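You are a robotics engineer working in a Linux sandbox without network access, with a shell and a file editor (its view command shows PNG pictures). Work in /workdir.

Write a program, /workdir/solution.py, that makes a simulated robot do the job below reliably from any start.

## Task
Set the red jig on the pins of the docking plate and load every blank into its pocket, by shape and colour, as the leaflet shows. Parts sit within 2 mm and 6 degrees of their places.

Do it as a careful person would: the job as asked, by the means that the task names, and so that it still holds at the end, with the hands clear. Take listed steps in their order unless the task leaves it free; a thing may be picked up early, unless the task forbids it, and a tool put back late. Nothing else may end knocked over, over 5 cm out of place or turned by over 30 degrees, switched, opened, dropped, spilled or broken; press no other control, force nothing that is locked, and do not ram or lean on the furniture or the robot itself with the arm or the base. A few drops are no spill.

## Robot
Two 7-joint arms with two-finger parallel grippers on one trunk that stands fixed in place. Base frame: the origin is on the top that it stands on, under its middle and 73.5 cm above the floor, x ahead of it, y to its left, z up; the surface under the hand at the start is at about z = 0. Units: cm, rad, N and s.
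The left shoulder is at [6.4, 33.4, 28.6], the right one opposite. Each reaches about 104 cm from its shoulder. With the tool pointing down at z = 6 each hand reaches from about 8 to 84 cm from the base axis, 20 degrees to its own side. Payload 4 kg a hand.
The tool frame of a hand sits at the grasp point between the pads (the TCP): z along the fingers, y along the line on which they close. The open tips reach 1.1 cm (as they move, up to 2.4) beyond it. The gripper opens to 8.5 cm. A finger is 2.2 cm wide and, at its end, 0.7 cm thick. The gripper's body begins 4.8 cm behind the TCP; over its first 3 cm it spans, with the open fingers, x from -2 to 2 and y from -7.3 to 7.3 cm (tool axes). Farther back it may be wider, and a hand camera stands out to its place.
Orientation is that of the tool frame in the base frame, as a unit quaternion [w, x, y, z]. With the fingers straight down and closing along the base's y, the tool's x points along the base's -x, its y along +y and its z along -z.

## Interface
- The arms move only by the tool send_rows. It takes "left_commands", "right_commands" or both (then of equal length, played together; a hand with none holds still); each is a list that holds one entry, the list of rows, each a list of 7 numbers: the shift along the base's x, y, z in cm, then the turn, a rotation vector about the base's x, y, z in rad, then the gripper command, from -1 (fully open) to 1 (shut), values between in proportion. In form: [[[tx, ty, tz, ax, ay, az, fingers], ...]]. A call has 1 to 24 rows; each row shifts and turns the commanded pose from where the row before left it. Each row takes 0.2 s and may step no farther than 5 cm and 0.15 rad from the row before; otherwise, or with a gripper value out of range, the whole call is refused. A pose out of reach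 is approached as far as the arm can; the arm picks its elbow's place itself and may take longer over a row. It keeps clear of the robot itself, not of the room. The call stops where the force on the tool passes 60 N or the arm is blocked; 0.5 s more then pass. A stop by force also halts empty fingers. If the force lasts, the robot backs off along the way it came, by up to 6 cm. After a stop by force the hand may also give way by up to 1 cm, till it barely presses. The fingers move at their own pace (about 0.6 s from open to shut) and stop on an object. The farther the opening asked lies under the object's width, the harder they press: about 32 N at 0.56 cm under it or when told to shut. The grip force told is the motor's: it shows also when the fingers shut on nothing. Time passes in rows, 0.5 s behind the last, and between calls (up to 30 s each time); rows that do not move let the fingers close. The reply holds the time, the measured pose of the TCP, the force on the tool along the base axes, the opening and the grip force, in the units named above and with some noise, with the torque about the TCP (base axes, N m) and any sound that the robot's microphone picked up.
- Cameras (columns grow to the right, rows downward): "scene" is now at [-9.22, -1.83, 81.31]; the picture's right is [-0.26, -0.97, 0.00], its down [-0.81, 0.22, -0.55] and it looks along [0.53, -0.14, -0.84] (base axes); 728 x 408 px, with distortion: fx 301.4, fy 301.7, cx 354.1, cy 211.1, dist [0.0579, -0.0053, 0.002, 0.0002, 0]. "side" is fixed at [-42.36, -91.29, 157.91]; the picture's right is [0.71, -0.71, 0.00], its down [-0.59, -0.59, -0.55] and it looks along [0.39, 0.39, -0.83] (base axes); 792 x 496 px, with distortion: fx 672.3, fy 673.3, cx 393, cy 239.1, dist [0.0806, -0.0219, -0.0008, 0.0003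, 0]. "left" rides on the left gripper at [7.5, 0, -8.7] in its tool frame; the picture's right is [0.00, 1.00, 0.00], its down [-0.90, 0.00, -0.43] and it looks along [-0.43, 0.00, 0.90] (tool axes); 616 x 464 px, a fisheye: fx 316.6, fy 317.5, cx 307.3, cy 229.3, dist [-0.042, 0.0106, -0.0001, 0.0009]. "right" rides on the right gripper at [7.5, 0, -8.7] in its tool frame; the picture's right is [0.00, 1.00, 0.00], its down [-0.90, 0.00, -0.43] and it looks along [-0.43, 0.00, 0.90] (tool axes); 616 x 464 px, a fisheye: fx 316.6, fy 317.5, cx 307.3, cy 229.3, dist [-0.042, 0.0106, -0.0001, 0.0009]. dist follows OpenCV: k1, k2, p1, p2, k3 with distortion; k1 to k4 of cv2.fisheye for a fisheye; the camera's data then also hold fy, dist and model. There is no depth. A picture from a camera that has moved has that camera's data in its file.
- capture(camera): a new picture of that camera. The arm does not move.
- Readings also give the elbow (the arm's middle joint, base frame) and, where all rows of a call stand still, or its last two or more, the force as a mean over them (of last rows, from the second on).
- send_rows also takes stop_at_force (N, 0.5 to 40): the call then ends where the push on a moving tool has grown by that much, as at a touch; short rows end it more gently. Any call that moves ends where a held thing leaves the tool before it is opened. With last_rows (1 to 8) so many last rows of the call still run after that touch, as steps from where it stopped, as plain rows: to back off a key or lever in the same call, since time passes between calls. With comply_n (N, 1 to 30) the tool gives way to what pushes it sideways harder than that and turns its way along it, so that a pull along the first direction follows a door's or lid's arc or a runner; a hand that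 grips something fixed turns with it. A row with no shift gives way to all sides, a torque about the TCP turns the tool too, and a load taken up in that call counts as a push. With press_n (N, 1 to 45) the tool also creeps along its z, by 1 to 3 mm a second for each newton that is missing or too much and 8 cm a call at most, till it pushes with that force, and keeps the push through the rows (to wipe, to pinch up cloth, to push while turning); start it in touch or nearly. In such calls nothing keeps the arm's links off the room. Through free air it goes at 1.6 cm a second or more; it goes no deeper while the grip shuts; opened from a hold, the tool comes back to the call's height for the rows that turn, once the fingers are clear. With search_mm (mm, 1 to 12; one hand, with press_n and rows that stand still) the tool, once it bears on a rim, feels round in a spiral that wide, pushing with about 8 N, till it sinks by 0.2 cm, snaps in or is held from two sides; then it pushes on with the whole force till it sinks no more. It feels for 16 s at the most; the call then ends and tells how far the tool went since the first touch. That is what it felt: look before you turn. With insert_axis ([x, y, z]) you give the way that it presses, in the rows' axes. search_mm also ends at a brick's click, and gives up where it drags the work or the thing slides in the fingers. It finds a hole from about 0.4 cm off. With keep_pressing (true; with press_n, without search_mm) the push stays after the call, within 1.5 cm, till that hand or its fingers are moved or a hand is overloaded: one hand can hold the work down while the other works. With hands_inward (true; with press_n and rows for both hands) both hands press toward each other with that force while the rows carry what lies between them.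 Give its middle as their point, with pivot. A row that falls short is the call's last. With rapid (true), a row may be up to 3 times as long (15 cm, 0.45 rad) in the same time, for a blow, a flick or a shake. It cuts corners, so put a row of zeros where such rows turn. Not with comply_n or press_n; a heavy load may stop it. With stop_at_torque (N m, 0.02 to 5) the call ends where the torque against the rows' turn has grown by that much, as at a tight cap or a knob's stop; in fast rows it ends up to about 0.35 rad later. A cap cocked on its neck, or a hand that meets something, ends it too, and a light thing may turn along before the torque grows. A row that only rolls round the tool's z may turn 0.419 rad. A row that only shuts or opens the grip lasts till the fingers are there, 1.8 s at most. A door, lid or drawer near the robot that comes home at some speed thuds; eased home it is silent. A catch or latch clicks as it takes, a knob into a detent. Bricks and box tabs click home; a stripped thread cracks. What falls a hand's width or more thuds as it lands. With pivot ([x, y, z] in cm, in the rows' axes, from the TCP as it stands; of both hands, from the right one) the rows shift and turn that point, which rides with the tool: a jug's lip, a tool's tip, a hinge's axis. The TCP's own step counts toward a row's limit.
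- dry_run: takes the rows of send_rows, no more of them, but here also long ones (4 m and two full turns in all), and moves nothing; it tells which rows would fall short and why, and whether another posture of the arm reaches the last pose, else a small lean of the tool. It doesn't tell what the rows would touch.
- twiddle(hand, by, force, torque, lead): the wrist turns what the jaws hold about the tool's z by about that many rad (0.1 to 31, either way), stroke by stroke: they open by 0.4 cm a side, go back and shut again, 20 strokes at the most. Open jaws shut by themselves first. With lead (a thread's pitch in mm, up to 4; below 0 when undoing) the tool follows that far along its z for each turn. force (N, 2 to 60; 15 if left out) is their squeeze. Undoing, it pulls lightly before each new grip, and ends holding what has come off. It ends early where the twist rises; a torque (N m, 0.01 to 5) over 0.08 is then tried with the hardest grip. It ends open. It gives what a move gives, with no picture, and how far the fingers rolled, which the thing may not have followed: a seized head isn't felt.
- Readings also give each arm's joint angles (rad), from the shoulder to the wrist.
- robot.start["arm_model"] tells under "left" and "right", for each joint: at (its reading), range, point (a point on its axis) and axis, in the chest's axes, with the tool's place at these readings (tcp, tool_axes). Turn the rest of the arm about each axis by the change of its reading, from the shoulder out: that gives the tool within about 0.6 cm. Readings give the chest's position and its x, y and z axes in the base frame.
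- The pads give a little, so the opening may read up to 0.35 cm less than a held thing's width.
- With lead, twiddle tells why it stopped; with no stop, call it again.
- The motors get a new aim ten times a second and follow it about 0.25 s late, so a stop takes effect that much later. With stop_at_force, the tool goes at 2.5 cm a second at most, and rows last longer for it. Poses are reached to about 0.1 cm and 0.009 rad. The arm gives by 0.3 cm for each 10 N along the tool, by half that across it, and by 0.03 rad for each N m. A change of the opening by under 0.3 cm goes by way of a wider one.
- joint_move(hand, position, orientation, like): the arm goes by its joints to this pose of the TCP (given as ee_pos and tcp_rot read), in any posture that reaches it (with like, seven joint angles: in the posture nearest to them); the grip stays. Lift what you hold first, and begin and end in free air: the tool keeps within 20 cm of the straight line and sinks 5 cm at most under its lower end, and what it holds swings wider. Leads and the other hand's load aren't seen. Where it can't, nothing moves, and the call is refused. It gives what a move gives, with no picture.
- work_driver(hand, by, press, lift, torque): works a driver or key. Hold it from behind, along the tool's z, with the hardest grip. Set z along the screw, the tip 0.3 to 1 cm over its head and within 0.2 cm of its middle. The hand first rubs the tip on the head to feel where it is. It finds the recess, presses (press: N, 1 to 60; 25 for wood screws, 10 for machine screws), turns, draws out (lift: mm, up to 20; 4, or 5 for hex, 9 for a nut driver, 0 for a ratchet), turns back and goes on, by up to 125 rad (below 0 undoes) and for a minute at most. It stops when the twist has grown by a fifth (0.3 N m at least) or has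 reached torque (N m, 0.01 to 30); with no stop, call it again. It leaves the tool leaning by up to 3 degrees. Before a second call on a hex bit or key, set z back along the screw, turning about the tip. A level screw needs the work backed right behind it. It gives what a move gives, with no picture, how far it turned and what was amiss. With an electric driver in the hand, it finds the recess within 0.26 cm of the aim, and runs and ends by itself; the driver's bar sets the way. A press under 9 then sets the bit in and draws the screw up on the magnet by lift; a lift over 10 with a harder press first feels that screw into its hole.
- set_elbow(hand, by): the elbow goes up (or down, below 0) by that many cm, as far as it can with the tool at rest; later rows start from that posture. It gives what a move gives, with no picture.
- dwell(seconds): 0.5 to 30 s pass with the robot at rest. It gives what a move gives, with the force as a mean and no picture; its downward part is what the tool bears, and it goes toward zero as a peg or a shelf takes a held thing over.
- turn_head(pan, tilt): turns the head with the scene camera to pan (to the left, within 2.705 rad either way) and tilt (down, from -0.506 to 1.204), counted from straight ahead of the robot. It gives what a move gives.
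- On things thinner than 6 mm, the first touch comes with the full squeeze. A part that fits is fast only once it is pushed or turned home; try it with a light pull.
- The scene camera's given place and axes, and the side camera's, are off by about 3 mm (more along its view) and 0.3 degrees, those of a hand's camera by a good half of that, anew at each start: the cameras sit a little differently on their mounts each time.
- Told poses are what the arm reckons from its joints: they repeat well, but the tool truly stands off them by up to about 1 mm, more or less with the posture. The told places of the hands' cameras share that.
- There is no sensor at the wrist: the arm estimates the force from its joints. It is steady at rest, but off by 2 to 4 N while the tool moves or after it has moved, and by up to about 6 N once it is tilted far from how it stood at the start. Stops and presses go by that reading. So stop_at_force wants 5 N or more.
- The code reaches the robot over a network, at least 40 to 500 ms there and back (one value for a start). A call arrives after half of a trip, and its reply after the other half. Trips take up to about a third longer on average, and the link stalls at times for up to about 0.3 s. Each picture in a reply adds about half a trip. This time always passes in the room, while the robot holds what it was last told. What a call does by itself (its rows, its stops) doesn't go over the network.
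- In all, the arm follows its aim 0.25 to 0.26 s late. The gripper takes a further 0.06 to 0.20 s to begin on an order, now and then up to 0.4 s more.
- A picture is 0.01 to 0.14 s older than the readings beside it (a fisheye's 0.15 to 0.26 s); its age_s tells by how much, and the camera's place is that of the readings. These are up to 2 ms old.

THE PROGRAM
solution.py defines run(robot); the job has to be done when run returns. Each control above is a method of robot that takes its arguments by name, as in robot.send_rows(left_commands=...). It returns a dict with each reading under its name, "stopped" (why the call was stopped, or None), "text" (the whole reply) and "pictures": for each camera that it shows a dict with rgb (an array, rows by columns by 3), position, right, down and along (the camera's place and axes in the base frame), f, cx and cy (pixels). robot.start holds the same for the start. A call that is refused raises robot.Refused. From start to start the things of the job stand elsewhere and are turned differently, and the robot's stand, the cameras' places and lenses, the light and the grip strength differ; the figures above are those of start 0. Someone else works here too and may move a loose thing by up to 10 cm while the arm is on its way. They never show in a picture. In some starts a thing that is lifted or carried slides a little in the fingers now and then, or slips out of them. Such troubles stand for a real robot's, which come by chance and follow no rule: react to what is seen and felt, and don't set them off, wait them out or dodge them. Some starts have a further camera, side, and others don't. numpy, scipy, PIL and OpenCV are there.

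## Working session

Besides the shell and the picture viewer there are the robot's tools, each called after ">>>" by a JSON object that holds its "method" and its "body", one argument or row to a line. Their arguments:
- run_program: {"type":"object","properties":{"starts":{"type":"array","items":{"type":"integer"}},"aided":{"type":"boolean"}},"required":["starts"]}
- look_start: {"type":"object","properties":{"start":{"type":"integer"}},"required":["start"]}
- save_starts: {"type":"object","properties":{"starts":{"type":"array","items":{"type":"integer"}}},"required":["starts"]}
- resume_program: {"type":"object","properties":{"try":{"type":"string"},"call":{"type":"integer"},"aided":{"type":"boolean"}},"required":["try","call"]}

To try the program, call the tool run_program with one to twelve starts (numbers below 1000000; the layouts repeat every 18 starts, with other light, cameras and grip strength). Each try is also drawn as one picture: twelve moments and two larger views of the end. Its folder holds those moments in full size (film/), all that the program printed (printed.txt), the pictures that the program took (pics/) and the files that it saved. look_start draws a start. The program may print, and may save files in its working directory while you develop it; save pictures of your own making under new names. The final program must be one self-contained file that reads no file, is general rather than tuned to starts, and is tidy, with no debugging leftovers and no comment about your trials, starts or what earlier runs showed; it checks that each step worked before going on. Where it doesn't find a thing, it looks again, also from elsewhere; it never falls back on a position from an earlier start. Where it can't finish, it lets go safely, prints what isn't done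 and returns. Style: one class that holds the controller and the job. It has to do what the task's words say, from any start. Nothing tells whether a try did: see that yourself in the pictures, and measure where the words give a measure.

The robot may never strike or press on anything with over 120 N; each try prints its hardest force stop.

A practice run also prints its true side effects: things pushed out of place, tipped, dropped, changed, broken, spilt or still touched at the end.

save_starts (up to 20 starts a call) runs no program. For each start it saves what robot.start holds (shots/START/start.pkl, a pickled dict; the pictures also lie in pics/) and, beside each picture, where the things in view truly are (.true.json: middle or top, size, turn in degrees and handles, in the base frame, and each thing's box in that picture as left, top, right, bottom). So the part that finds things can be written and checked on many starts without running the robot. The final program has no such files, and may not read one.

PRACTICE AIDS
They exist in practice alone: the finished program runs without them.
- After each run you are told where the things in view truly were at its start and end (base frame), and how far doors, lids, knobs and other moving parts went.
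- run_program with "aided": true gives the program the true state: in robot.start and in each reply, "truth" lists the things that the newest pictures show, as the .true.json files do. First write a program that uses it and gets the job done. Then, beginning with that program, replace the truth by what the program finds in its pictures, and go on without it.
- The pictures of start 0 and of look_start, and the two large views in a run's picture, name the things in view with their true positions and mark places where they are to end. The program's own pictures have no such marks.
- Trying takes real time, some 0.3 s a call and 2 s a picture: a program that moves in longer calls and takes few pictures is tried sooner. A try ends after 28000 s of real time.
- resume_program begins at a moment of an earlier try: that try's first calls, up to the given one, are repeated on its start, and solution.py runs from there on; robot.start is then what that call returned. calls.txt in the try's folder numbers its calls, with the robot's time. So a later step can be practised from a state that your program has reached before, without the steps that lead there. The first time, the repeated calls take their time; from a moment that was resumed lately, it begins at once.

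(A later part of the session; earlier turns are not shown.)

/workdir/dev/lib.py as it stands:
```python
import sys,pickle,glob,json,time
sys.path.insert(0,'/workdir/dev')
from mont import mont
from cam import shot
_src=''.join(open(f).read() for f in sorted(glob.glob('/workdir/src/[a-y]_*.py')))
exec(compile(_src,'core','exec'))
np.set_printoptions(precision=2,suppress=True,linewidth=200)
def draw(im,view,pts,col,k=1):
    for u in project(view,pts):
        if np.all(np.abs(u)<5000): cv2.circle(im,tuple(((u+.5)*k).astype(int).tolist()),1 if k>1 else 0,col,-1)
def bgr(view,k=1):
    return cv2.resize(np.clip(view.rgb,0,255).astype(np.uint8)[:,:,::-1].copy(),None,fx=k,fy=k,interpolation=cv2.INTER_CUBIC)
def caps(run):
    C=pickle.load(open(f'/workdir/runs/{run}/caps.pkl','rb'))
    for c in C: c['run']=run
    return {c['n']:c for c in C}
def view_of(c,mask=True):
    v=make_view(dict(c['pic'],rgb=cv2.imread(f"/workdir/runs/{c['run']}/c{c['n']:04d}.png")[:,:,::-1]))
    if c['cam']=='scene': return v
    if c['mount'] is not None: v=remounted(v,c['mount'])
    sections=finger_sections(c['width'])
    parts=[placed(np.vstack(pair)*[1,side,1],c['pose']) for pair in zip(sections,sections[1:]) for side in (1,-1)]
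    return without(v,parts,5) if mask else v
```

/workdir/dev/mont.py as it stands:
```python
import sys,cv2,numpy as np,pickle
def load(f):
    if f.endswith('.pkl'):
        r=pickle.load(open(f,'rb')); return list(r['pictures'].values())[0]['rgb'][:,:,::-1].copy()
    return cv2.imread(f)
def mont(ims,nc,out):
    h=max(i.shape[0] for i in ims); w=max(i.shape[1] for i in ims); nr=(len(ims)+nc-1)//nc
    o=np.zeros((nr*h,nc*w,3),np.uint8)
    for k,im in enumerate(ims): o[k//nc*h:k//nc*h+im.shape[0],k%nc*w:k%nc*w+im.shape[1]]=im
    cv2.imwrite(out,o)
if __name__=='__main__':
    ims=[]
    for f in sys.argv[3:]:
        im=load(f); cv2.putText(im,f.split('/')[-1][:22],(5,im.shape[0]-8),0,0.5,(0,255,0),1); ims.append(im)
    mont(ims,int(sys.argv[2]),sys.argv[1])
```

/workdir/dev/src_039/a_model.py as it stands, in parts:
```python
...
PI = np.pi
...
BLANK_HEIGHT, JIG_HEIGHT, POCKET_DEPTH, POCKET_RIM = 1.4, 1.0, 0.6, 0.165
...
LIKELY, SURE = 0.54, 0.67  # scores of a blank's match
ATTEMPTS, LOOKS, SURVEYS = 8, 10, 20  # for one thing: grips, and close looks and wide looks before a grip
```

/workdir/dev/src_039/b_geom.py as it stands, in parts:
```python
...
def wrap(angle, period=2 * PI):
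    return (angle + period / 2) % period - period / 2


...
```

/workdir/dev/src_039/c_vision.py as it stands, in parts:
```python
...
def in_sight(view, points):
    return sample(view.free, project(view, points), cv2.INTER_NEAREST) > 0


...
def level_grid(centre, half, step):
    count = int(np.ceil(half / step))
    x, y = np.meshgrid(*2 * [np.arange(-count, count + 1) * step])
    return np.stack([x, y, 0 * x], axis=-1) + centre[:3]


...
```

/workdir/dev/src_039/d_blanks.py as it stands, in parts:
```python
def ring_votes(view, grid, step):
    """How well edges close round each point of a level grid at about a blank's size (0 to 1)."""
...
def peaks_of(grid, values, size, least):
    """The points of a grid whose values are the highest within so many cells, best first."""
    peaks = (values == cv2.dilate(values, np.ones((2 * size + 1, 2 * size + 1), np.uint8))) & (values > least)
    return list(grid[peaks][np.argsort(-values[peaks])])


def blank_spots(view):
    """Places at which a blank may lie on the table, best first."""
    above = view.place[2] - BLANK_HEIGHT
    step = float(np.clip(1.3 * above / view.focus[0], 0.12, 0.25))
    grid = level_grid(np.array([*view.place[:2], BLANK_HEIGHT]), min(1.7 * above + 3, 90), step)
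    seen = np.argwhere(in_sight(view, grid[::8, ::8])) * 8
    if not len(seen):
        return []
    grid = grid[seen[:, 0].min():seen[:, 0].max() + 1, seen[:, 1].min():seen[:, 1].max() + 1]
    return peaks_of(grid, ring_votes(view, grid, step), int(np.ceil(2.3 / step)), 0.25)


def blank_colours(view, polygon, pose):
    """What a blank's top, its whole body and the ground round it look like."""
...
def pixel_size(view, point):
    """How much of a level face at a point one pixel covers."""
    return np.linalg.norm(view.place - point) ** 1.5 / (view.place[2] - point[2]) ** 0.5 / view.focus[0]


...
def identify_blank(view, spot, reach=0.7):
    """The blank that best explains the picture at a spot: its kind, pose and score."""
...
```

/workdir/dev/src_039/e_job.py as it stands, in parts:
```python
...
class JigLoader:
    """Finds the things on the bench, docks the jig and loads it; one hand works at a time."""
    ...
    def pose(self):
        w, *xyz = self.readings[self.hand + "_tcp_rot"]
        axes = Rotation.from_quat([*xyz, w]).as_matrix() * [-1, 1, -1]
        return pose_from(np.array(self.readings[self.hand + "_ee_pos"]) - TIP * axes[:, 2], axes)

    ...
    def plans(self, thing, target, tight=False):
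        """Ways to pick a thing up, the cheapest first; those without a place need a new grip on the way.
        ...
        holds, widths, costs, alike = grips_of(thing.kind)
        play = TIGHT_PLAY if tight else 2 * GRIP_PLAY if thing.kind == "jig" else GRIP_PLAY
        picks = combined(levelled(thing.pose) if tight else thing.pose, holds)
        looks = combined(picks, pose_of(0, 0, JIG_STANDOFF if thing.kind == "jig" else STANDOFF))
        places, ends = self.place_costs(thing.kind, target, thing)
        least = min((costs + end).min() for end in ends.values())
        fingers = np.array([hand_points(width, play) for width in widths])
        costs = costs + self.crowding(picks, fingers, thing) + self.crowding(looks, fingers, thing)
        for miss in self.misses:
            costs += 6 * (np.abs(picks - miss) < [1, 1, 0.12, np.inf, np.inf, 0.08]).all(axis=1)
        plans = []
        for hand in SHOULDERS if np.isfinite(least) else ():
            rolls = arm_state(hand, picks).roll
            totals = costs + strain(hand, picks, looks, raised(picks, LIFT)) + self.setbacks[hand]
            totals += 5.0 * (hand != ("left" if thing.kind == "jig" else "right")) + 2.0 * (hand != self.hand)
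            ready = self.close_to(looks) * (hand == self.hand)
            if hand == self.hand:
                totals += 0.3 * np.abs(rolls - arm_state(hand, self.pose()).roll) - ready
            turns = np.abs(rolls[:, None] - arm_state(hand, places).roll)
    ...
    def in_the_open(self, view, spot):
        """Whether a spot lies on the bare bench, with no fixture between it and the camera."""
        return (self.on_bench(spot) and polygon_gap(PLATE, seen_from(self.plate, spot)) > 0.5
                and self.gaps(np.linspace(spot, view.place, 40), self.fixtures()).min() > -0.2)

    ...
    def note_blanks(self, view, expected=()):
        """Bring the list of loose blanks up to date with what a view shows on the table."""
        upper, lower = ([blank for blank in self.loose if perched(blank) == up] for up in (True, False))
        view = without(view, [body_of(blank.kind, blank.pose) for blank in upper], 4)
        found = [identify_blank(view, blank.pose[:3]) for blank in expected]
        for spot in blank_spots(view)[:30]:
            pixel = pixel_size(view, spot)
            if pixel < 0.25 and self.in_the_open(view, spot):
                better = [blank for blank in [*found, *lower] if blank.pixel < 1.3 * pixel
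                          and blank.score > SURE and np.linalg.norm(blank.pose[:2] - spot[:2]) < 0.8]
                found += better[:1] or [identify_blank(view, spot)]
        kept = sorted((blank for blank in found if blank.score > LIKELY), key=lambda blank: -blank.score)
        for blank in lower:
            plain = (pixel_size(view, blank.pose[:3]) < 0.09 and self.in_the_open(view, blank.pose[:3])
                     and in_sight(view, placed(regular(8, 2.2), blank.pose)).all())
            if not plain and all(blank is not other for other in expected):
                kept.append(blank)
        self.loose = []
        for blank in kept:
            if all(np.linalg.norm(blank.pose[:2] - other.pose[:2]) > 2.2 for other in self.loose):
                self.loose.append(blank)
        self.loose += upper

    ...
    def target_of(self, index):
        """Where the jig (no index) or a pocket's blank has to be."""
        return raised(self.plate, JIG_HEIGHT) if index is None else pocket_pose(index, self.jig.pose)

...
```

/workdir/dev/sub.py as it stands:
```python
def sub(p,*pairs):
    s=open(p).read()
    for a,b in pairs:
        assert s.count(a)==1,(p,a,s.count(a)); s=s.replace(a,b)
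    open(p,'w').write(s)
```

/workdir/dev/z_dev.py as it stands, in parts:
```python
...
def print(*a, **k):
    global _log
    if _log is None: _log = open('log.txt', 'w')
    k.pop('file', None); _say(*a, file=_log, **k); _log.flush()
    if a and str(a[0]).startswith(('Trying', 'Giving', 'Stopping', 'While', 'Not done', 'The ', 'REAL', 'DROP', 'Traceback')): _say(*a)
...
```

View /tmp/m.png

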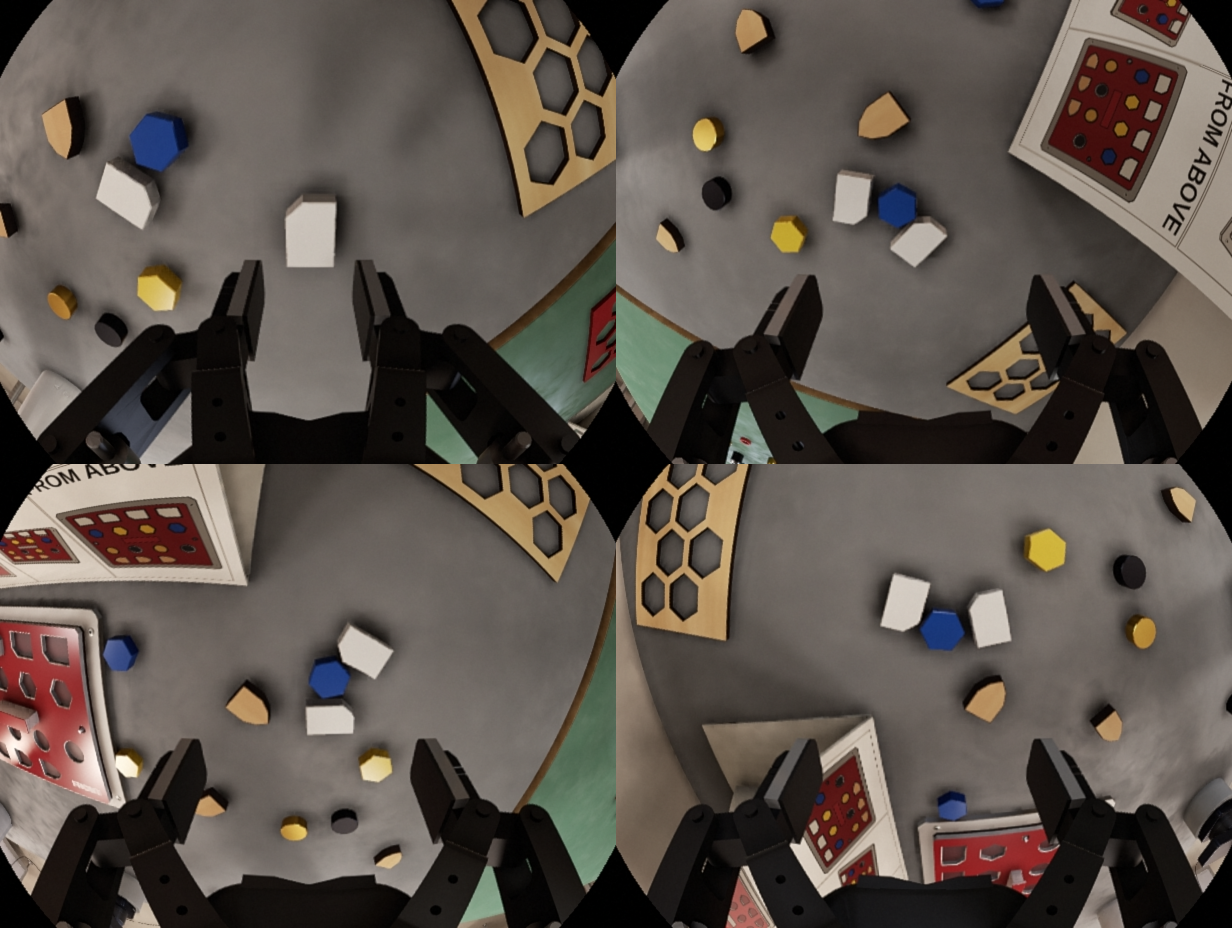

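```bash
cd /workdir && nproc && cat > dev/t32.py <<'E'
from lib import *
from multiprocessing import Pool
cv2.setNumThreads(1)
def spots2(view,size):
    above = view.place[2] - BLANK_HEIGHT
    step = float(np.clip(1.3 * above / view.focus[0], 0.12, 0.25))
    grid = level_grid(np.array([*view.place[:2], BLANK_HEIGHT]), min(1.7 * above + 3, 90), step)
    seen = np.argwhere(in_sight(view, grid[::8, ::8])) * 8
    grid = grid[seen[:, 0].min():seen[:, 0].max() + 1, seen[:, 1].min():seen[:, 1].max() + 1]
    votes=ring_votes(view, grid, step)
    return [peaks_of(grid, votes, int(np.ceil(s / step)), 0.25) for s in size]
class R: start={}
def one(c):
    v=view_of(c); J=JigLoader(R); J.plate,J.leaflet=c['plate'],c['leaflet']
    out=[]; cache={}
    for sp in spots2(v,(2.3,1.5,1.0)):
        use=[s for s in sp if pixel_size(v,s)<0.25 and J.in_the_open(v,s)]
        n_all=len(sp); found=[]
        for s in use[:40]:
            k=tuple(s.round(3))
            if k not in cache: cache[k]=identify_blank(v,s)
            found.append(cache[k])
        keep=[]
        for b in sorted((b for b in found if b.score>LIKELY),key=lambda b:-b.score):
            if all(np.linalg.norm(b.pose[:2]-o.pose[:2])>2.2 for o in keep): keep.append(b)
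        out.append((n_all,len(use),keep))
    return c['run'],c['n'],out,c['loose']
if __name__=='__main__':
    jobs=[]
    for run in sys.argv[1:]:
        C=caps(run)
        L=[c for c in C.values() if c['cam']!='scene' and c['mount'] is not None and c['stack'][-2] in ('observe','survey','look_at') and c['jig'] is not None and c['jig'][2]>1.5]
        jobs+=L[::3]
    print(len(jobs))
    res=Pool(4).map(one,jobs,chunksize=2)
    pickle.dump(res,open('/tmp/t32.pkl','wb'))
    print('spots',np.mean([[o[0] for o in r[2]] for r in res],0),'used',np.mean([[o[1] for o in r[2]] for r in res],0),np.max([[o[1] for o in r[2]] for r in res],0),'kept',np.sum([[len(o[2]) for o in r[2]] for r in res],0))
    for run,n,out,loose in res:
        for k in (1,2):
            for b in out[k][2]:
                if all(np.linalg.norm(b.pose[:2]-o.pose[:2])>1 for o in out[k-1][2]):
                    known=[kk for kk,p in loose if np.linalg.norm(p[:2]-b.pose[:2])<1.2]
                    print(run,n,k,b.kind,b.pose[:2],round(b.score,2),round(b.pixel,2),known)
E
time timeout 560 python dev/t32.py 040_start7008 040_start7010 040_start7002 037_start6009 040_start7004
```

```text
2
105
spots [25.95 51.6  79.95] used [12.94 26.7  43.04] [ 44  95 154] kept [411 422 428]
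040_start7008 61 1 white [ 41.47 -29.01] 0.56 0.08 ['white']
040_start7008 101 1 blue [ 44.82 -28.2 ] 0.75 0.08 ['blue']
040_start7008 111 1 beech [ 28.6  -18.65] 0.75 0.13 ['beech']
040_start7008 111 1 blue [ 44.82 -28.23] 0.63 0.06 []
040_start7008 133 1 blue [ 44.63 -28.3 ] 0.66 0.06 []
040_start7008 156 1 blue [ 44.76 -28.21] 0.68 0.06 []
040_start7008 156 2 beech [ 22.84 -40.96] 0.73 0.1 ['beech']
040_start7008 179 1 blue [ 45.65 -27.96] 0.7 0.06 []
040_start7010 235 1 black [ 34.48 -17.31] 0.61 0.04 ['black']
040_start7010 303 2 gold [ 28.76 -20.34] 0.59 0.13 ['gold']
040_start7002 192 1 gold [ 31.28 -43.97] 0.62 0.19 ['gold']
040_start7002 221 1 beech [ 32.23 -36.97] 0.65 0.04 ['beech']
040_start7002 221 2 gold [ 29.97 -31.92] 0.58 0.03 ['gold']
037_start6009 46 2 white [ 19.17 -21.01] 0.7 0.15 []
037_start6009 178 2 yellow [ 23.53 -44.78] 0.58 0.09 ['yellow']
040_start7004 74 1 beech [ 15.19 -30.11] 0.75 0.14 ['beech']
040_start7004 100 2 beech [ 30.27 -11.32] 0.56 0.15 ['beech']
real	2m27.284s
user	4m20.812s
sys	0m2.074s
```

```bash
cd /workdir && python - <<'E'
import sys; sys.path.insert(0,'dev')
from sub import sub
sub('src/d_blanks.py',("int(np.ceil(2.3 / step)), 0.25)\n\n\ndef blank_colours","int(np.ceil(1.2 / step)), 0.25)\n\n\ndef blank_colours"))
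sub('src/e_job.py',
('''        for spot in blank_spots(view)[:30]:
            pixel = pixel_size(view, spot)
            if pixel < 0.25 and self.in_the_open(view, spot):
                better = [blank for blank in [*found, *lower] if blank.pixel < 1.3 * pixel
                          and blank.score > SURE and np.linalg.norm(blank.pose[:2] - spot[:2]) < 0.8]
                found += better[:1] or [identify_blank(view, spot)]
''','''        spots = (spot for spot in blank_spots(view) if pixel_size(view, spot) < 0.25 and self.in_the_open(view, spot))
        for spot in islice(spots, 35):
            better = [blank for blank in [*found, *lower] if blank.pixel < 1.3 * pixel_size(view, spot)
                      and blank.score > SURE and np.linalg.norm(blank.pose[:2] - spot[:2]) < 0.8]
            found += better[:1] or [identify_blank(view, spot)]
'''),
('''        for miss in self.misses:
            costs += 6 * (np.abs(picks - miss) < [1, 1, 0.12, np.inf, np.inf, 0.08]).all(axis=1)
''','''        for miss in self.misses:  # change the height or the lean, and the closing line
            x, y, height, line, _, lean = np.abs(np.hstack([(picks - miss)[:, :3], wrap((picks - miss)[:, 3:], PI)])).T
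            costs += (np.hypot(x, y) < 1.5) * (6 * (height < 0.12) * (lean < 0.08) + 4 * (line < 0.3))
'''))
sub('src/a_model.py',("ATTEMPTS, LOOKS, SURVEYS = 8, 10, 20","ATTEMPTS, LOOKS, SURVEYS = 12, 10, 20"))
E
grep -n "ATTEMPTS, LOOKS" src/*.py; cat > dev/t33.py <<'E'
from lib import *
class R: start={}
C=caps('040_start7008'); J=JigLoader(R); J.plate,J.leaflet=C[90]['plate'],C[90]['leaflet']
for n in (50,58,61,90,101,104,107,111,118):
    t=time.process_time(); J.note_blanks(view_of(C[n]))
    print(n,'%.1fs'%(time.process_time()-t),' '.join(f'{b.kind}({b.pose[0]:.0f},{b.pose[1]:.0f}){b.score:.2f}' for b in J.loose))
J.jig=SimpleNamespace(kind='jig',pose=C[111]['jig']); J.readings={'right_tcp_rot':[0,0,1,0],'right_ee_pos':[46,-26,14]}
for b in J.loose:
    if b.kind=='white':
        for k in range(3):
            pl=J.plans(b,J.target_of(2)) or J.plans(b,J.target_of(2),True); print(b.pose[:2],k,len(pl),[(p.hand,round(p.cost,1),p.width,p.pick,p.place is not None) for p in pl[:1]])
            if pl: J.misses.append(pl[0].pick)
E
python dev/t33.py; awk 'length>120{print FILENAME": "FNR}' src/*.py; grep -n "^_DROP\|^_JIG\|^_STAND\|^_SKEW\|^_AIM\|^_COCK\|^_TIGHT\|^_BLOCK" dev/z_dev.py; dev/build.sh
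```

```text
src/a_model.py:84:ATTEMPTS, LOOKS, SURVEYS = 12, 10, 20  # for one thing: grips, and close looks and wide looks before a grip
50 2.3s white(34,-22)0.93 beech(41,-23)0.86 white(35,-29)0.84 gold(27,-28)0.82 blue(45,-29)0.81 beech(29,-19)0.77 yellow(37,-34)0.67 black(29,-33)0.54
58 1.8s white(34,-22)0.93 beech(41,-23)0.86 white(42,-29)0.84 gold(27,-28)0.82 blue(45,-29)0.81 beech(29,-19)0.77 yellow(37,-34)0.67 black(29,-33)0.54
61 1.7s white(34,-22)0.93 beech(41,-23)0.86 white(42,-29)0.84 blue(45,-29)0.81 beech(29,-19)0.77 yellow(32,-10)0.76 gold(27,-28)0.82 yellow(37,-34)0.67 black(29,-33)0.54
90 1.7s white(47,-38)0.86 beech(41,-23)0.86 white(42,-29)0.84 gold(27,-28)0.82 blue(45,-29)0.81 yellow(37,-34)0.67 black(29,-33)0.66 white(34,-22)0.93 beech(29,-19)0.77 yellow(32,-10)0.76
101 1.7s beech(23,-41)0.87 white(47,-30)0.86 beech(41,-23)0.86 white(42,-29)0.84 gold(27,-28)0.82 blue(45,-29)0.81 black(29,-33)0.79 beech(29,-19)0.77 yellow(37,-34)0.67 white(47,-38)0.86 yellow(32,-10)0.76
104 1.9s white(47,-30)0.86 beech(41,-23)0.86 blue(44,-10)0.85 white(42,-29)0.84 gold(27,-28)0.82 blue(45,-29)0.81 black(29,-33)0.79 beech(29,-19)0.77 yellow(32,-10)0.76 yellow(37,-34)0.67 beech(23,-41)0.87 white(47,-38)0.86
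107 1.6s white(47,-30)0.86 beech(41,-23)0.86 blue(44,-10)0.85 white(42,-29)0.84 gold(27,-28)0.82 blue(45,-29)0.81 black(29,-33)0.79 beech(29,-19)0.77 yellow(37,-34)0.67 yellow(32,-10)0.76 beech(23,-41)0.87 white(47,-38)0.86
111 1.9s white(47,-30)0.90 beech(41,-23)0.86 white(42,-29)0.84 gold(27,-28)0.82 blue(45,-29)0.81 black(29,-33)0.79 beech(29,-19)0.77 yellow(37,-34)0.67 blue(44,-10)0.85 yellow(32,-10)0.76 beech(23,-41)0.87
118 1.6s white(47,-30)0.90 beech(41,-23)0.86 white(42,-29)0.84 gold(27,-28)0.82 blue(45,-29)0.81 black(29,-33)0.79 beech(29,-19)0.77 yellow(37,-34)0.67 blue(44,-10)0.85 yellow(32,-10)0.76 beech(23,-41)0.87
[ 47.35 -30.27] 0 40 [('right', np.float64(2.7), 3.8, array([ 47.35, -30.27,   0.59,   2.82,   0.  ,   0.  ]), True)]
[ 47.35 -30.27] 1 40 [('right', np.float64(7.3), 3.8, array([ 47.59, -30.35,   0.77,  -0.32,   0.  ,  -0.17]), True)]
[ 47.35 -30.27] 2 40 [('right', np.float64(11.4), 3.8, array([ 47.35, -30.27,   0.84,   2.82,   0.  ,   0.  ]), True)]
[ 41.5  -28.96] 0 34 [('right', np.float64(3.1), 3.8, array([ 41.5 , -28.96,   0.59,  -2.94,   0.  ,   0.  ]), True)]
[ 41.5  -28.96] 1 34 [('right', np.float64(7.8), 3.8, array([ 41.5 , -28.96,   0.84,  -2.94,   0.  ,   0.  ]), True)]
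[ 41.5  -28.96] 2 34 [('right', np.float64(12.1), 3.8, array([ 41.75, -28.91,   0.77,  -2.94,   0.  ,   0.17]), True)]
7:_DROP = 0.3
8:_JIGDROP = 0
9:_STAND = 0
10:_SKEW = 0
11:_AIM = 0
12:_COCK = 0
13:_TIGHT = 0
14:_BLOCK = 0
1723 solution.py
```

>>> {"method": "run_program", "body": {
  "starts": [7008,6004,6005,6006,6007,6008]
}}

```text
start 7008: the program ran to its end; ended at 982 s after 494 calls; force stops 0; side effects: none; picture: runs/041_start7008/film.png
truly, at the start (base frame, cm): red jig middle [37.9, 37.3, 1.7], turned 77.0 degrees; white name blank middle [47.4, -38.2, 0.7], turned 46.0 degrees; white name blank middle [20.1, -7.2, 0.7], turned 164.0 degrees; white name blank middle [34.3, -21.9, 0.7], turned 79.0 degrees; white name blank middle [34.7, -28.6, 0.7], turned -87.0 degrees; blue hexagon blank middle [44.3, -10.4, 0.7], turned 35.0 degrees; yellow hexagon blank middle [37.2, -34.2, 0.7], turned 145.0 degrees; yellow hexagon blank middle [32.2, -9.8, 0.7], turned -74.0 degrees; blue hexagon blank middle [45.4, -28.7, 0.7], turned -5.0 degrees; gold round blank middle [27.2, -28.2, 0.7], turned -30.0 degrees; black round blank middle [5.5, -19.3, 0.7], turned -108.0 degrees; gold round blank middle [18.5, 0.1, 0.7], turned -133.0 degrees; black round blank middle [29.1, -33.3, 0.7], turned 9.0 degrees; beech shield blank middle [41.4, -22.7, 0.7], turned -123.0 degrees; beech shield blank middle [23.0, -40.9, 0.7], turned -20.0 degrees; beech shield blank middle [28.8, -18.7, 0.7], turned 132.0 degrees
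truly, at the end (base frame, cm): red jig middle [36.0, 6.0, 2.5], turned -90.0 degrees; white name blank middle [44.1, -2.7, 1.9], turned 90.0 degrees; white name blank middle [44.2, 3.1, 1.9], turned 90.0 degrees; white name blank middle [44.2, 9.0, 1.9], turned -90.0 degrees; white name blank middle [44.2, 14.7, 1.9], turned -90.0 degrees; blue hexagon blank middle [39.6, -2.6, 1.9], turned 151.0 degrees; yellow hexagon blank middle [39.6, 8.9, 1.9], turned -150.0 degrees; yellow hexagon blank middle [39.6, 3.1, 1.9], turned -30.0 degrees; blue hexagon blank middle [39.6, 14.7, 1.9], turned 90.0 degrees; gold round blank middle [32.4, 3.2, 1.9], turned 107.0 degrees; black round blank middle [32.4, -2.7, 1.9], turned -149.0 degrees; gold round blank middle [32.4, 14.8, 1.9], turned -117.0 degrees; black round blank middle [32.4, 8.9, 1.9], turned 9.0 degrees; beech shield blank middle [27.8, 8.8, 1.9], turned -90.0 degrees; beech shield blank middle [27.8, 3.0, 1.9], turned -90.0 degrees; beech shield blank middle [27.8, 14.8, 1.9], turned 90.0 degrees
DROP white 8 19
Trying again: the white piece slipped out of the fingers.
DROP white 18 24
Trying again: the white piece slipped out of the fingers.
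DROP yellow 3 13
Trying again: the yellow piece slipped out of the fingers.
DROP gold 6 11
Trying again: the gold piece slipped out of the fingers.
DROP gold 8 15
Trying again: the gold piece slipped out of the fingers.
DROP gold 4 16
Trying again: the gold piece slipped out of the fingers.
DROP black 7 16
Trying again: the black piece slipped out of the fingers.
DROP beech 9 16
Trying again: the beech piece slipped out of the fingers.
DROP beech 2 9
Trying again: the beech piece slipped out of the fingers.
DROP beech 4 9
Trying again: the beech piece slipped out of the fingers.
The white blank of pocket 4 doesn't seem to sit right.
The jig is docked and loaded.
REAL 1723 s, calls 494, cpu 220, mem 185 MB

start 6004: the program ran to its end; ended at 782 s after 372 calls; force stops 0; side effects: none; picture: runs/041_start6004/film.png
truly, at the start (base frame, cm): red jig middle [36.8, 45.4, 1.7], turned -55.0 degrees; white name blank middle [52.0, -30.0, 0.7], turned -176.0 degrees; white name blank middle [25.6, -15.4, 0.7], turned 153.0 degrees; white name blank middle [48.3, -19.9, 0.7], turned -35.0 degrees; white name blank middle [38.9, -33.1, 0.7], turned -89.0 degrees; blue hexagon blank middle [48.2, -11.7, 0.7], turned 68.0 degrees; yellow hexagon blank middle [31.7, -40.2, 0.7], turned -1.0 degrees; yellow hexagon blank middle [14.1, -17.3, 0.7], turned 141.0 degrees; blue hexagon blank middle [44.7, -31.2, 0.7], turned 164.0 degrees; gold round blank middle [26.7, -21.1, 0.7], turned -178.0 degrees; black round blank middle [21.6, -31.4, 0.7], turned -106.0 degrees; gold round blank middle [33.8, -10.4, 0.7], turned 72.0 degrees; black round blank middle [31.5, -30.8, 0.7], turned -60.0 degrees; beech shield blank middle [37.6, -18.8, 0.7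], turned -140.0 degrees; beech shield blank middle [16.0, -36.4, 0.7], turned -135.0 degrees; beech shield blank middle [42.9, -9.9, 0.7], turned -9.0 degrees
truly, at the end (base frame, cm): red jig middle [36.0, 6.0, 2.5], turned -90.0 degrees; white name blank middle [44.3, 14.7, 1.9], turned -90.0 degrees; white name blank middle [44.2, -2.7, 1.9], turned 90.0 degrees; white name blank middle [44.3, 3.1, 1.9], turned 90.0 degrees; white name blank middle [44.3, 8.9, 1.9], turned -90.0 degrees; blue hexagon blank middle [39.6, -2.7, 1.9], turned -31.0 degrees; yellow hexagon blank middle [39.7, 8.9, 1.9], turned -30.0 degrees; yellow hexagon blank middle [39.6, 3.1, 1.9], turned -151.0 degrees; blue hexagon blank middle [39.7, 14.7, 1.9], turned -151.0 degrees; gold round blank middle [32.4, 3.1, 1.9], turned -178.0 degrees; black round blank middle [32.4, -2.7, 1.9], turned -122.0 degrees; gold round blank middle [32.4, 14.7, 1.9], turned 41.0 degrees; black round blank middle [32.4, 8.9, 1.9], turned -60.0 degrees; beech shield blank middle [27.8, 14.8, 1.9], turned 90.0 degrees; beech shield blank middle [27.8, 3.0, 1.9], turned -90.0 degrees; beech shield blank middle [27.9, 8.8, 1.9], turned -90.0 degrees
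DROP blue 3 11
Trying again: the blue piece slipped out of the fingers.
DROP black 6 15
Trying again: the black piece slipped out of the fingers.
DROP beech 10 23
Trying again: the beech piece slipped out of the fingers.
DROP beech 9 14
Trying again: the beech piece slipped out of the fingers.
DROP beech 15 19
Trying again: the beech piece slipped out of the fingers.
The black blank of pocket 12 doesn't seem to sit right.
The jig is docked and loaded.
REAL 1328 s, calls 372, cpu 137, mem 185 MB

start 6005: the program ran to its end; ended at 905 s after 402 calls; force stops 0; side effects: none; picture: runs/041_start6005/film.png
truly, at the start (base frame, cm): red jig middle [32.1, 46.6, 1.7], turned 94.0 degrees; white name blank middle [26.1, -27.9, 0.7], turned 46.0 degrees; white name blank middle [29.3, -8.3, 0.7], turned -145.0 degrees; white name blank middle [53.0, -15.7, 0.7], turned 157.0 degrees; white name blank middle [42.5, -20.5, 0.7], turned -107.0 degrees; blue hexagon blank middle [41.3, -6.6, 0.7], turned -93.0 degrees; yellow hexagon blank middle [27.5, -38.6, 0.7], turned 116.0 degrees; yellow hexagon blank middle [23.7, -13.8, 0.7], turned -98.0 degrees; blue hexagon blank middle [34.7, -28.1, 0.7], turned -19.0 degrees; gold round blank middle [29.7, -17.5, 0.7], turned 159.0 degrees; black round blank middle [6.3, -16.8, 0.7], turned 84.0 degrees; gold round blank middle [14.6, 3.6, 0.7], turned 118.0 degrees; black round blank middle [15.4, -23.2, 0.7], turned 97.0 degrees; beech shield blank middle [43.2, -14.7, 0.7], turned -78.0 degrees; beech shield blank middle [19.3, -40.3, 0.7], turned -147.0 degrees; beech shield blank middle [35.4, -9.0, 0.7], turned -24.0 degrees
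truly, at the end (base frame, cm): red jig middle [31.0, 11.0, 2.5], turned -90.0 degrees; white name blank middle [39.2, 2.3, 1.9], turned 90.0 degrees; white name blank middle [39.2, 19.7, 1.9], turned -90.0 degrees; white name blank middle [39.2, 8.1, 1.9], turned 90.0 degrees; white name blank middle [39.3, 13.9, 1.9], turned -90.0 degrees; blue hexagon blank middle [34.7, 19.7, 1.9], turned -30.0 degrees; yellow hexagon blank middle [34.6, 8.1, 1.9], turned -90.0 degrees; yellow hexagon blank middle [34.6, 13.9, 1.9], turned -150.0 degrees; blue hexagon blank middle [34.6, 2.3, 1.9], turned -30.0 degrees; gold round blank middle [27.4, 8.1, 1.9], turned -171.0 degrees; black round blank middle [27.4, 13.9, 1.9], turned 24.0 degrees; gold round blank middle [27.4, 19.7, 1.9], turned 9.0 degrees; black round blank middle [27.4, 2.3, 1.9], turned -49.0 degrees; beech shield blank middle [22.9, 13.8, 1.9], turned -90.0 degrees; beech shield blank middle [22.9, 8.0, 1.9], turned -90.0 degrees; beech shield blank middle [22.8, 19.8, 1.9], turned 90.0 degrees
DROP white 7 16
Trying again: the white piece slipped out of the fingers.
DROP white 7 15
Trying again: the white piece slipped out of the fingers.
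DROP gold 4 11
Trying again: the gold piece slipped out of the fingers.
DROP gold 2 10
Trying again: the gold piece slipped out of the fingers.
DROP black 9 14
Trying again: the black piece slipped out of the fingers.
The jig is docked and loaded.
REAL 1361 s, calls 402, cpu 156, mem 183 MB

start 6006: the program ran to its end; ended at 687 s after 344 calls; force stops 0; side effects: none; picture: runs/041_start6006/film.png
truly, at the start (base frame, cm): red jig middle [27.9, 43.6, 1.7], turned 75.0 degrees; white name blank middle [28.0, -23.5, 0.7], turned -24.0 degrees; white name blank middle [24.0, -10.3, 0.7], turned -111.0 degrees; white name blank middle [51.3, -13.0, 0.7], turned -18.0 degrees; white name blank middle [36.2, -28.8, 0.7], turned -87.0 degrees; blue hexagon blank middle [43.8, -11.9, 0.7], turned -93.0 degrees; yellow hexagon blank middle [23.8, -37.3, 0.7], turned 8.0 degrees; yellow hexagon blank middle [6.8, -13.5, 0.7], turned -152.0 degrees; blue hexagon blank middle [38.8, -17.3, 0.7], turned -124.0 degrees; gold round blank middle [27.7, -15.9, 0.7], turned -102.0 degrees; black round blank middle [8.4, -22.1, 0.7], turned -85.0 degrees; gold round blank middle [14.9, -3.4, 0.7], turned -87.0 degrees; black round blank middle [18.9, -22.1, 0.7], turned -99.0 degrees; beech shield blank middle [30.0, -9.2, 0.7], turned -11.0 degrees; beech shield blank middle [2.5, -23.4, 0.7], turned 111.0 degrees; beech shield blank middle [40.0, -5.0, 0.7], turned -5.0 degrees
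truly, at the end (base frame, cm): red jig middle [31.0, 11.0, 2.5], turned -90.0 degrees; white name blank middle [39.2, 2.4, 1.9], turned 90.0 degrees; white name blank middle [39.2, 8.1, 1.9], turned 90.0 degrees; white name blank middle [39.2, 13.9, 1.9], turned -90.0 degrees; white name blank middle [39.2, 19.8, 1.9], turned -90.0 degrees; blue hexagon blank middle [34.7, 19.7, 1.9], turned -30.0 degrees; yellow hexagon blank middle [34.7, 14.0, 1.9], turned 150.0 degrees; yellow hexagon blank middle [34.6, 8.1, 1.9], turned -31.0 degrees; blue hexagon blank middle [34.6, 2.3, 1.9], turned -150.0 degrees; gold round blank middle [27.4, 8.2, 1.9], turned -80.0 degrees; black round blank middle [27.4, 2.4, 1.9], turned -55.0 degrees; gold round blank middle [27.4, 19.7, 1.9], turned -87.0 degrees; black round blank middle [27.4, 13.9, 1.9], turned -130.0 degrees; beech shield blank middle [22.8, 19.8, 1.9], turned 90.0 degrees; beech shield blank middle [22.8, 8.0, 1.9], turned -90.0 degrees; beech shield blank middle [22.8, 13.9, 1.9], turned -91.0 degrees
DROP yellow 19 24
Trying again: the yellow piece slipped out of the fingers.
DROP blue 3 11
Trying again: the blue piece slipped out of the fingers.
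DROP blue 6 10
Trying again: the blue piece slipped out of the fingers.
DROP gold 8 13
Trying again: the gold piece slipped out of the fingers.
The jig is docked and loaded.
REAL 1145 s, calls 344, cpu 125, mem 185 MB

start 6007: the program ran to its end; ended at 2001 s after 920 calls; force stops 0; side effects: none; picture: runs/041_start6007/film.png
truly, at the start (base frame, cm): red jig middle [28.9, 37.8, 1.7], turned 13.0 degrees; white name blank middle [39.3, -41.7, 0.7], turned 99.0 degrees; white name blank middle [21.3, -11.9, 0.7], turned -16.0 degrees; white name blank middle [51.9, -21.8, 0.7], turned -80.0 degrees; white name blank middle [45.7, -21.3, 0.7], turned -87.0 degrees; blue hexagon blank middle [48.3, -9.5, 0.7], turned 39.0 degrees; yellow hexagon blank middle [41.1, -33.6, 0.7], turned 120.0 degrees; yellow hexagon blank middle [31.4, -22.4, 0.7], turned 2.0 degrees; blue hexagon blank middle [49.9, -30.2, 0.7], turned -81.0 degrees; gold round blank middle [25.6, -24.4, 0.7], turned -70.0 degrees; black round blank middle [6.1, -19.4, 0.7], turned -64.0 degrees; gold round blank middle [31.1, -13.3, 0.7], turned -86.0 degrees; black round blank middle [31.0, -31.6, 0.7], turned -113.0 degrees; beech shield blank middle [36.2, -12.1, 0.7], turned -70.0 degrees; beech shield blank middle [22.5, -40.3, 0.7], turned 39.0 degrees; beech shield blank middle [41.8, -14.5, 0.7], turned 45.0 degrees
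truly, at the end (base frame, cm): red jig middle [36.0, 6.0, 2.5], turned -90.0 degrees; white name blank middle [44.2, 3.0, 1.9], turned 89.0 degrees; white name blank middle [44.2, -2.7, 1.9], turned 91.0 degrees; white name blank middle [44.2, 8.9, 1.9], turned -90.0 degrees; white name blank middle [44.2, 14.7, 1.9], turned -90.0 degrees; blue hexagon blank middle [39.6, -2.7, 1.9], turned 150.0 degrees; yellow hexagon blank middle [39.6, 8.9, 1.9], turned 30.0 degrees; yellow hexagon blank middle [39.6, 3.1, 1.9], turned -30.0 degrees; blue hexagon blank middle [39.6, 14.6, 1.9], turned -30.0 degrees; gold round blank middle [32.4, 3.1, 1.9], turned -39.0 degrees; black round blank middle [32.4, -2.8, 1.9], turned -155.0 degrees; gold round blank middle [32.4, 14.7, 1.9], turned 99.0 degrees; black round blank middle [32.4, 8.9, 1.9], turned -46.0 degrees; beech shield blank middle [27.8, 8.8, 1.9], turned -89.0 degrees; beech shield blank middle [26.4, -10.4, 1.2], turned -31.0 degrees; beech shield blank middle [27.8, 14.8, 1.9], turned 90.0 degrees
DROP white 14 19
Trying again: the white piece slipped out of the fingers.
DROP yellow 15 20
Trying again: the yellow piece slipped out of the fingers.
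DROP gold 5 18
Trying again: the gold piece slipped out of the fingers.
DROP black 3 18
Trying again: the black piece slipped out of the fingers.
DROP beech 9 18
Trying again: the beech piece slipped out of the fingers.
DROP beech 14 21
Trying again: the beech piece slipped out of the fingers.
Giving this up for now: no beech piece that a hand can take was found.
Giving this up for now: no beech piece that a hand can take was found.
Giving this up for now: no beech piece that a hand can take was found.
Not done: pocket 15 lacks its beech blank.
REAL 2905 s, calls 920, cpu 540, mem 232 MB

start 6008: the program ran to its end; ended at 685 s after 335 calls; force stops 0; side effects: none; picture: runs/041_start6008/film.png
truly, at the start (base frame, cm): red jig middle [37.7, 48.6, 1.7], turned 150.0 degrees; white name blank middle [46.4, -28.9, 0.7], turned 154.0 degrees; white name blank middle [16.2, -16.2, 0.7], turned -134.0 degrees; white name blank middle [57.2, -22.0, 0.7], turned 37.0 degrees; white name blank middle [31.6, -17.3, 0.7], turned -58.0 degrees; blue hexagon blank middle [45.1, -10.0, 0.7], turned 12.0 degrees; yellow hexagon blank middle [35.1, -40.4, 0.7], turned -68.0 degrees; yellow hexagon blank middle [32.3, -10.9, 0.7], turned 111.0 degrees; blue hexagon blank middle [44.4, -34.6, 0.7], turned 155.0 degrees; gold round blank middle [30.1, -23.3, 0.7], turned -102.0 degrees; black round blank middle [16.5, -33.3, 0.7], turned 47.0 degrees; gold round blank middle [23.7, -11.0, 0.7], turned -154.0 degrees; black round blank middle [22.8, -27.8, 0.7], turned -148.0 degrees; beech shield blank middle [50.1, -20.8, 0.7], turned 137.0 degrees; beech shield blank middle [25.3, -35.4, 0.7], turned 137.0 degrees; beech shield blank middle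 [38.1, -10.3, 0.7], turned -174.0 degrees
truly, at the end (base frame, cm): red jig middle [36.0, 6.0, 2.5], turned -90.0 degrees; white name blank middle [44.2, 14.7, 1.9], turned -90.0 degrees; white name blank middle [44.2, 3.1, 1.9], turned 90.0 degrees; white name blank middle [44.2, -2.7, 1.9], turned 90.0 degrees; white name blank middle [44.3, 8.9, 1.9], turned -91.0 degrees; blue hexagon blank middle [39.6, -2.7, 1.9], turned -30.0 degrees; yellow hexagon blank middle [39.6, 8.9, 1.9], turned -150.0 degrees; yellow hexagon blank middle [39.7, 3.1, 1.9], turned 150.0 degrees; blue hexagon blank middle [39.6, 14.7, 1.9], turned -150.0 degrees; gold round blank middle [32.5, 3.1, 1.9], turned -72.0 degrees; black round blank middle [32.4, -2.7, 1.9], turned -43.0 degrees; gold round blank middle [32.4, 14.7, 1.9], turned -155.0 degrees; black round blank middle [32.5, 8.9, 1.9], turned -135.0 degrees; beech shield blank middle [27.9, 14.9, 1.9], turned 91.0 degrees; beech shield blank middle [27.9, 3.0, 1.9], turned -90.0 degrees; beech shield blank middle [27.8, 8.8, 1.9], turned -90.0 degrees
DROP white 14 19
Trying again: the white piece slipped out of the fingers.
Trying again: the grip on the white piece missed.
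DROP yellow 14 23
Trying again: the yellow piece slipped out of the fingers.
DROP black 9 17
Trying again: the black piece slipped out of the fingers.
The jig is docked and loaded.
REAL 1207 s, calls 335, cpu 108, mem 186 MB
```

```bash
cd /workdir && n=$(grep -n "DROP beech 14 21" runs/041_start6007/log.txt | cut -d: -f1) && sed -n "$((n-8)),$((n+75))p" runs/041_start6007/log.txt | cut -c1-240
```

```text
PLAN None
PLAN ('beech', 'right', 7.2, 2.6, 1.2, array([ 21.63, -41.12,   1.24,  -2.45,   0.  ,  -0.52]), array([27.78,  4.07,  2.44,  1.57,  0.  , -0.52]), '')
  [360] t725/1234 take/follow/move/send  r 17 [ 23.304 -39.693   5.026  -2.448  -0.001  -0.513] w 3.8 F [-0.9, 1.0, -0.3] q [0.3 0.6 0.2 2.3 0.3 0.7 0.4]  
  [361] capture right bring2/bring/take/observe/capture
MAP beech(22,-40)0.75 white(37,-8)0.54
PLAN ('beech', 'right', 4.7, 2.6, 1.2, array([ 21.61, -41.1 ,   1.24,  -2.44,   0.  ,  -0.52]), array([27.78,  4.07,  2.44,  1.57,  0.  , -0.52]), '')
  [363] t730/1242 take/grip/move/send  r 11 [ 21.619 -41.069   1.224  -2.44   -0.008  -0.521] w 3.8 F [1.3, 2.8, 0.2] q [0.2 0.7 0.2 2.4 0.3 0.5 0.3]  
  [364] t731/1243 take/grip/set_fingers/send  r 2 [ 21.621 -41.063   1.245  -2.439  -0.006  -0.521] w 2.61 F [0.6, 2.5, 0.1] q [0.2 0.7 0.2 2.4 0.3 0.5 0.3]  
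DROP beech 14 21
  [366] t736/1249 grip/follow/move/send  r 1 [27.424  1.474  4.572  1.701  0.006 -0.519] w 4.61 F [1.5, 0.4, 2.8] q [ 0.5  0.6 -0.1  2.3 -1.7  0.4 -0.5]  
  [367] t738/1251 move/send/set_fingers/send  r 2 [27.437  1.472  4.581  1.701  0.005 -0.518] w 3.8 F [1.3, 0.8, 3.2] q [ 0.5  0.6 -0.1  2.3 -1.7  0.4 -0.5]  
Trying again: the beech piece slipped out of the fingers.
  [368] t739/1252 find_astray/rise/move/send  r 5 [27.426  1.441  9.021  1.704  0.004 -0.518] w 3.8 F [-0.7, 1.8, 2.0] q [ 0.6  0.4 -0.1  2.3 -1.3  0.4 -0.9]  
  [369] t741/1253 bring/find_astray/set_fingers/send  r 2 [27.43   1.435  9.002  1.701  0.004 -0.519] w 8.53 F [-0.8, 2.0, 2.3] q [ 0.6  0.4 -0.1  2.3 -1.3  0.4 -0.9]  
  [371] t744/1256 travel/follow/move/send  r 10 [27.14  -4.889 12.01   2.286 -0.003 -0.003] w 8.53 F [0.3, 2.0, 1.7] q [ 1.2  0.3  0.4  2.1 -0.2  0.8 -1.6]  
  [372] capture right bring/find_astray/look_round/look_at/capture
  [374] t748/1261 travel/follow/move/send  r 17 [27.135 -4.858 12.03  -2.197  0.007  0.001] w 8.53 F [-0.4, 1.2, 1.2] q [ 0.9  0.3 -0.1  2.1  0.1  0.8 -0. ]  
  [375] capture right bring/find_astray/look_round/look_at/capture
  [377] t752/1267 travel/follow/move/send  r 17 [27.141 -4.885 12.05  -0.401  0.002  0.   ] w 8.53 F [-1.1, 1.2, 0.9] q [ 0.5  0.4 -0.5  2.   0.3  0.8  1.5]  
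  [378] capture right bring/find_astray/look_round/look_at/capture
SEAT 14 beech False 0.77 85 [ 0.04  0.04 -0.3   0.01 -0.1  -0.08] 
MAP white(37,-8)0.54
MAP white(37,-8)0.54
MAP white(37,-8)0.54
ASTRAY [] [35.97  5.92  1.8   4.71  0.    0.  ]
PLAN None
PLAN None
  [380] t774/1306 travel/follow/move/send  r 19 [36.543 -8.186  8.47  -2.446 -0.006 -0.004] w 8.53 F [-0.4, 1.9, 0.4] q [ 0.7  0.5  0.   2.  -0.   0.7  0.1]  
  [381] capture right bring2/bring/take/survey/capture
MAP 
PLAN None
PLAN None
  [383] t780/1315 travel/follow/move/send  r 13 [ 35.057 -38.66   18.784   2.959   0.005  -0.168] w 8.53 F [0.2, 2.0, 3.6] q [ 0.2  0.2  0.4  2.  -0.1  1.1  0.1]  
  [384] capture right bring2/bring/take/survey/capture
MAP 
PLAN None
PLAN None
  [386] t785/1323 travel/follow/move/send  r 9 [ 53.934 -38.066  18.97    3.05   -0.002   0.006] w 8.53 F [-0.1, 0.5, 0.2] q [ 0.2  0.5  0.4  1.5 -0.2  1.1  0.2]  
  [387] capture right bring2/bring/take/survey/capture
MAP 
PLAN None
PLAN None
  [389] t791/1334 travel/follow/move/send  r 17 [11.197 -9.668 17.889 -1.777 -0.002 -0.356] w 8.53 F [-0.1, 1.4, 1.1] q [ 1.1  0.3 -0.3  2.   0.1  1.2 -0.1]  
  [390] capture right bring2/bring/take/survey/capture
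MAP 
PLAN None
PLAN None
  [392] t799/1345 travel/follow/move/send  r 23 [ 15.593 -45.546  16.388   2.219   0.001  -0.524] w 8.53 F [-0.2, 1.8, 1.0] q [-0.3  0.3  0.8  2.2 -0.1  1.3  0.3]  
  [393] capture right bring2/bring/take/survey/capture
MAP 
PLAN None
PLAN None
  [395] t806/1356 travel/follow/move/send  r 23 [10.005  6.006 19.03  -1.66   0.005  0.012] w 8.53 F [-0.5, 0.5, 0.3] q [ 1.3  0.3 -0.3  1.8  0.1  1.  -0.1]  
  [396] capture right bring2/bring/take/survey/capture
MAP 
PLAN None
PLAN None
  [398] t814/1367 travel/follow/move/send  r 24 [ 46.06  -47.987  27.88   -1.657   0.     -0.003] w 8.53 F [-0.7, -0.8, 2.3] q [-0.2  0.3  0.2  1.5 -0.1  1.3  1.9]  
  [400] t818/1370 travel/follow/move/send  l 14 [35.181 27.339 18.694  2.93  -0.002 -0.169] w 2.52 F [-1.2, -1.4, 1.1] q [-0.1  0.3 -0.4  1.9  0.1  1.1 -0.1]  
  [401] capture left bring2/bring/take/survey/capture
MAP 
PLAN None
PLAN None
  [403] t823/1380 travel/follow/move/send  l 11 [15.178 20.164 16.468  2.157  0.003 -0.524] w 2.52 F [-0.4, 0.7, 1.3] q [ 0.4  0.4 -0.7  2.1  0.2  1.3 -0.2]  
  [404] capture left bring2/bring/take/survey/capture
MAP 
PLAN None
PLAN None
  [406] t829/1390 travel/follow/move/send  l 16 [34.833 51.701 18.683 -2.564 -0.004 -0.168] w 2.52 F [-2.9, 0.1, 0.8] q [-0.6  0.3  0.   1.8  0.   1.2  0. ]  
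  [407] capture left bring2/bring/take/survey/capture
MAP 
PLAN None
PLAN None
  [409] t834/1399 travel/follow/move/send  l 9 [54.052 49.896 18.98  -2.808  0.006 -0.001] w 2.52 F [-1.0, 0.8, -0.4] q [-0.4  0.6 -0.1  1.4  0.   1.2 -0. ]  
  [410] capture left bring2/bring/take/survey/capture
MAP 
PLAN None
PLAN None
  [412] t840/1407 travel/follow/move/send  l 15 [11.414 56.312 17.832 -1.788 -0.001 -0.347] w 2.52 F [0.0, -0.2, 1.7] q [-1.1  0.3  0.4  2.  -0.1  1.2  0.1]  
  [413] capture left bring2/bring/take/survey/capture
MAP 
PLAN None
PLAN None
  [415] t846/1416 travel/follow/move/send  l 14 [46.054 48.003 28.02  -1.786  0.001  0.002] w 2.52 F [-0.8, 0.7, -0.1] q [-0.4  0.3  0.   1.5  0.   1.3 -1. ]  
```

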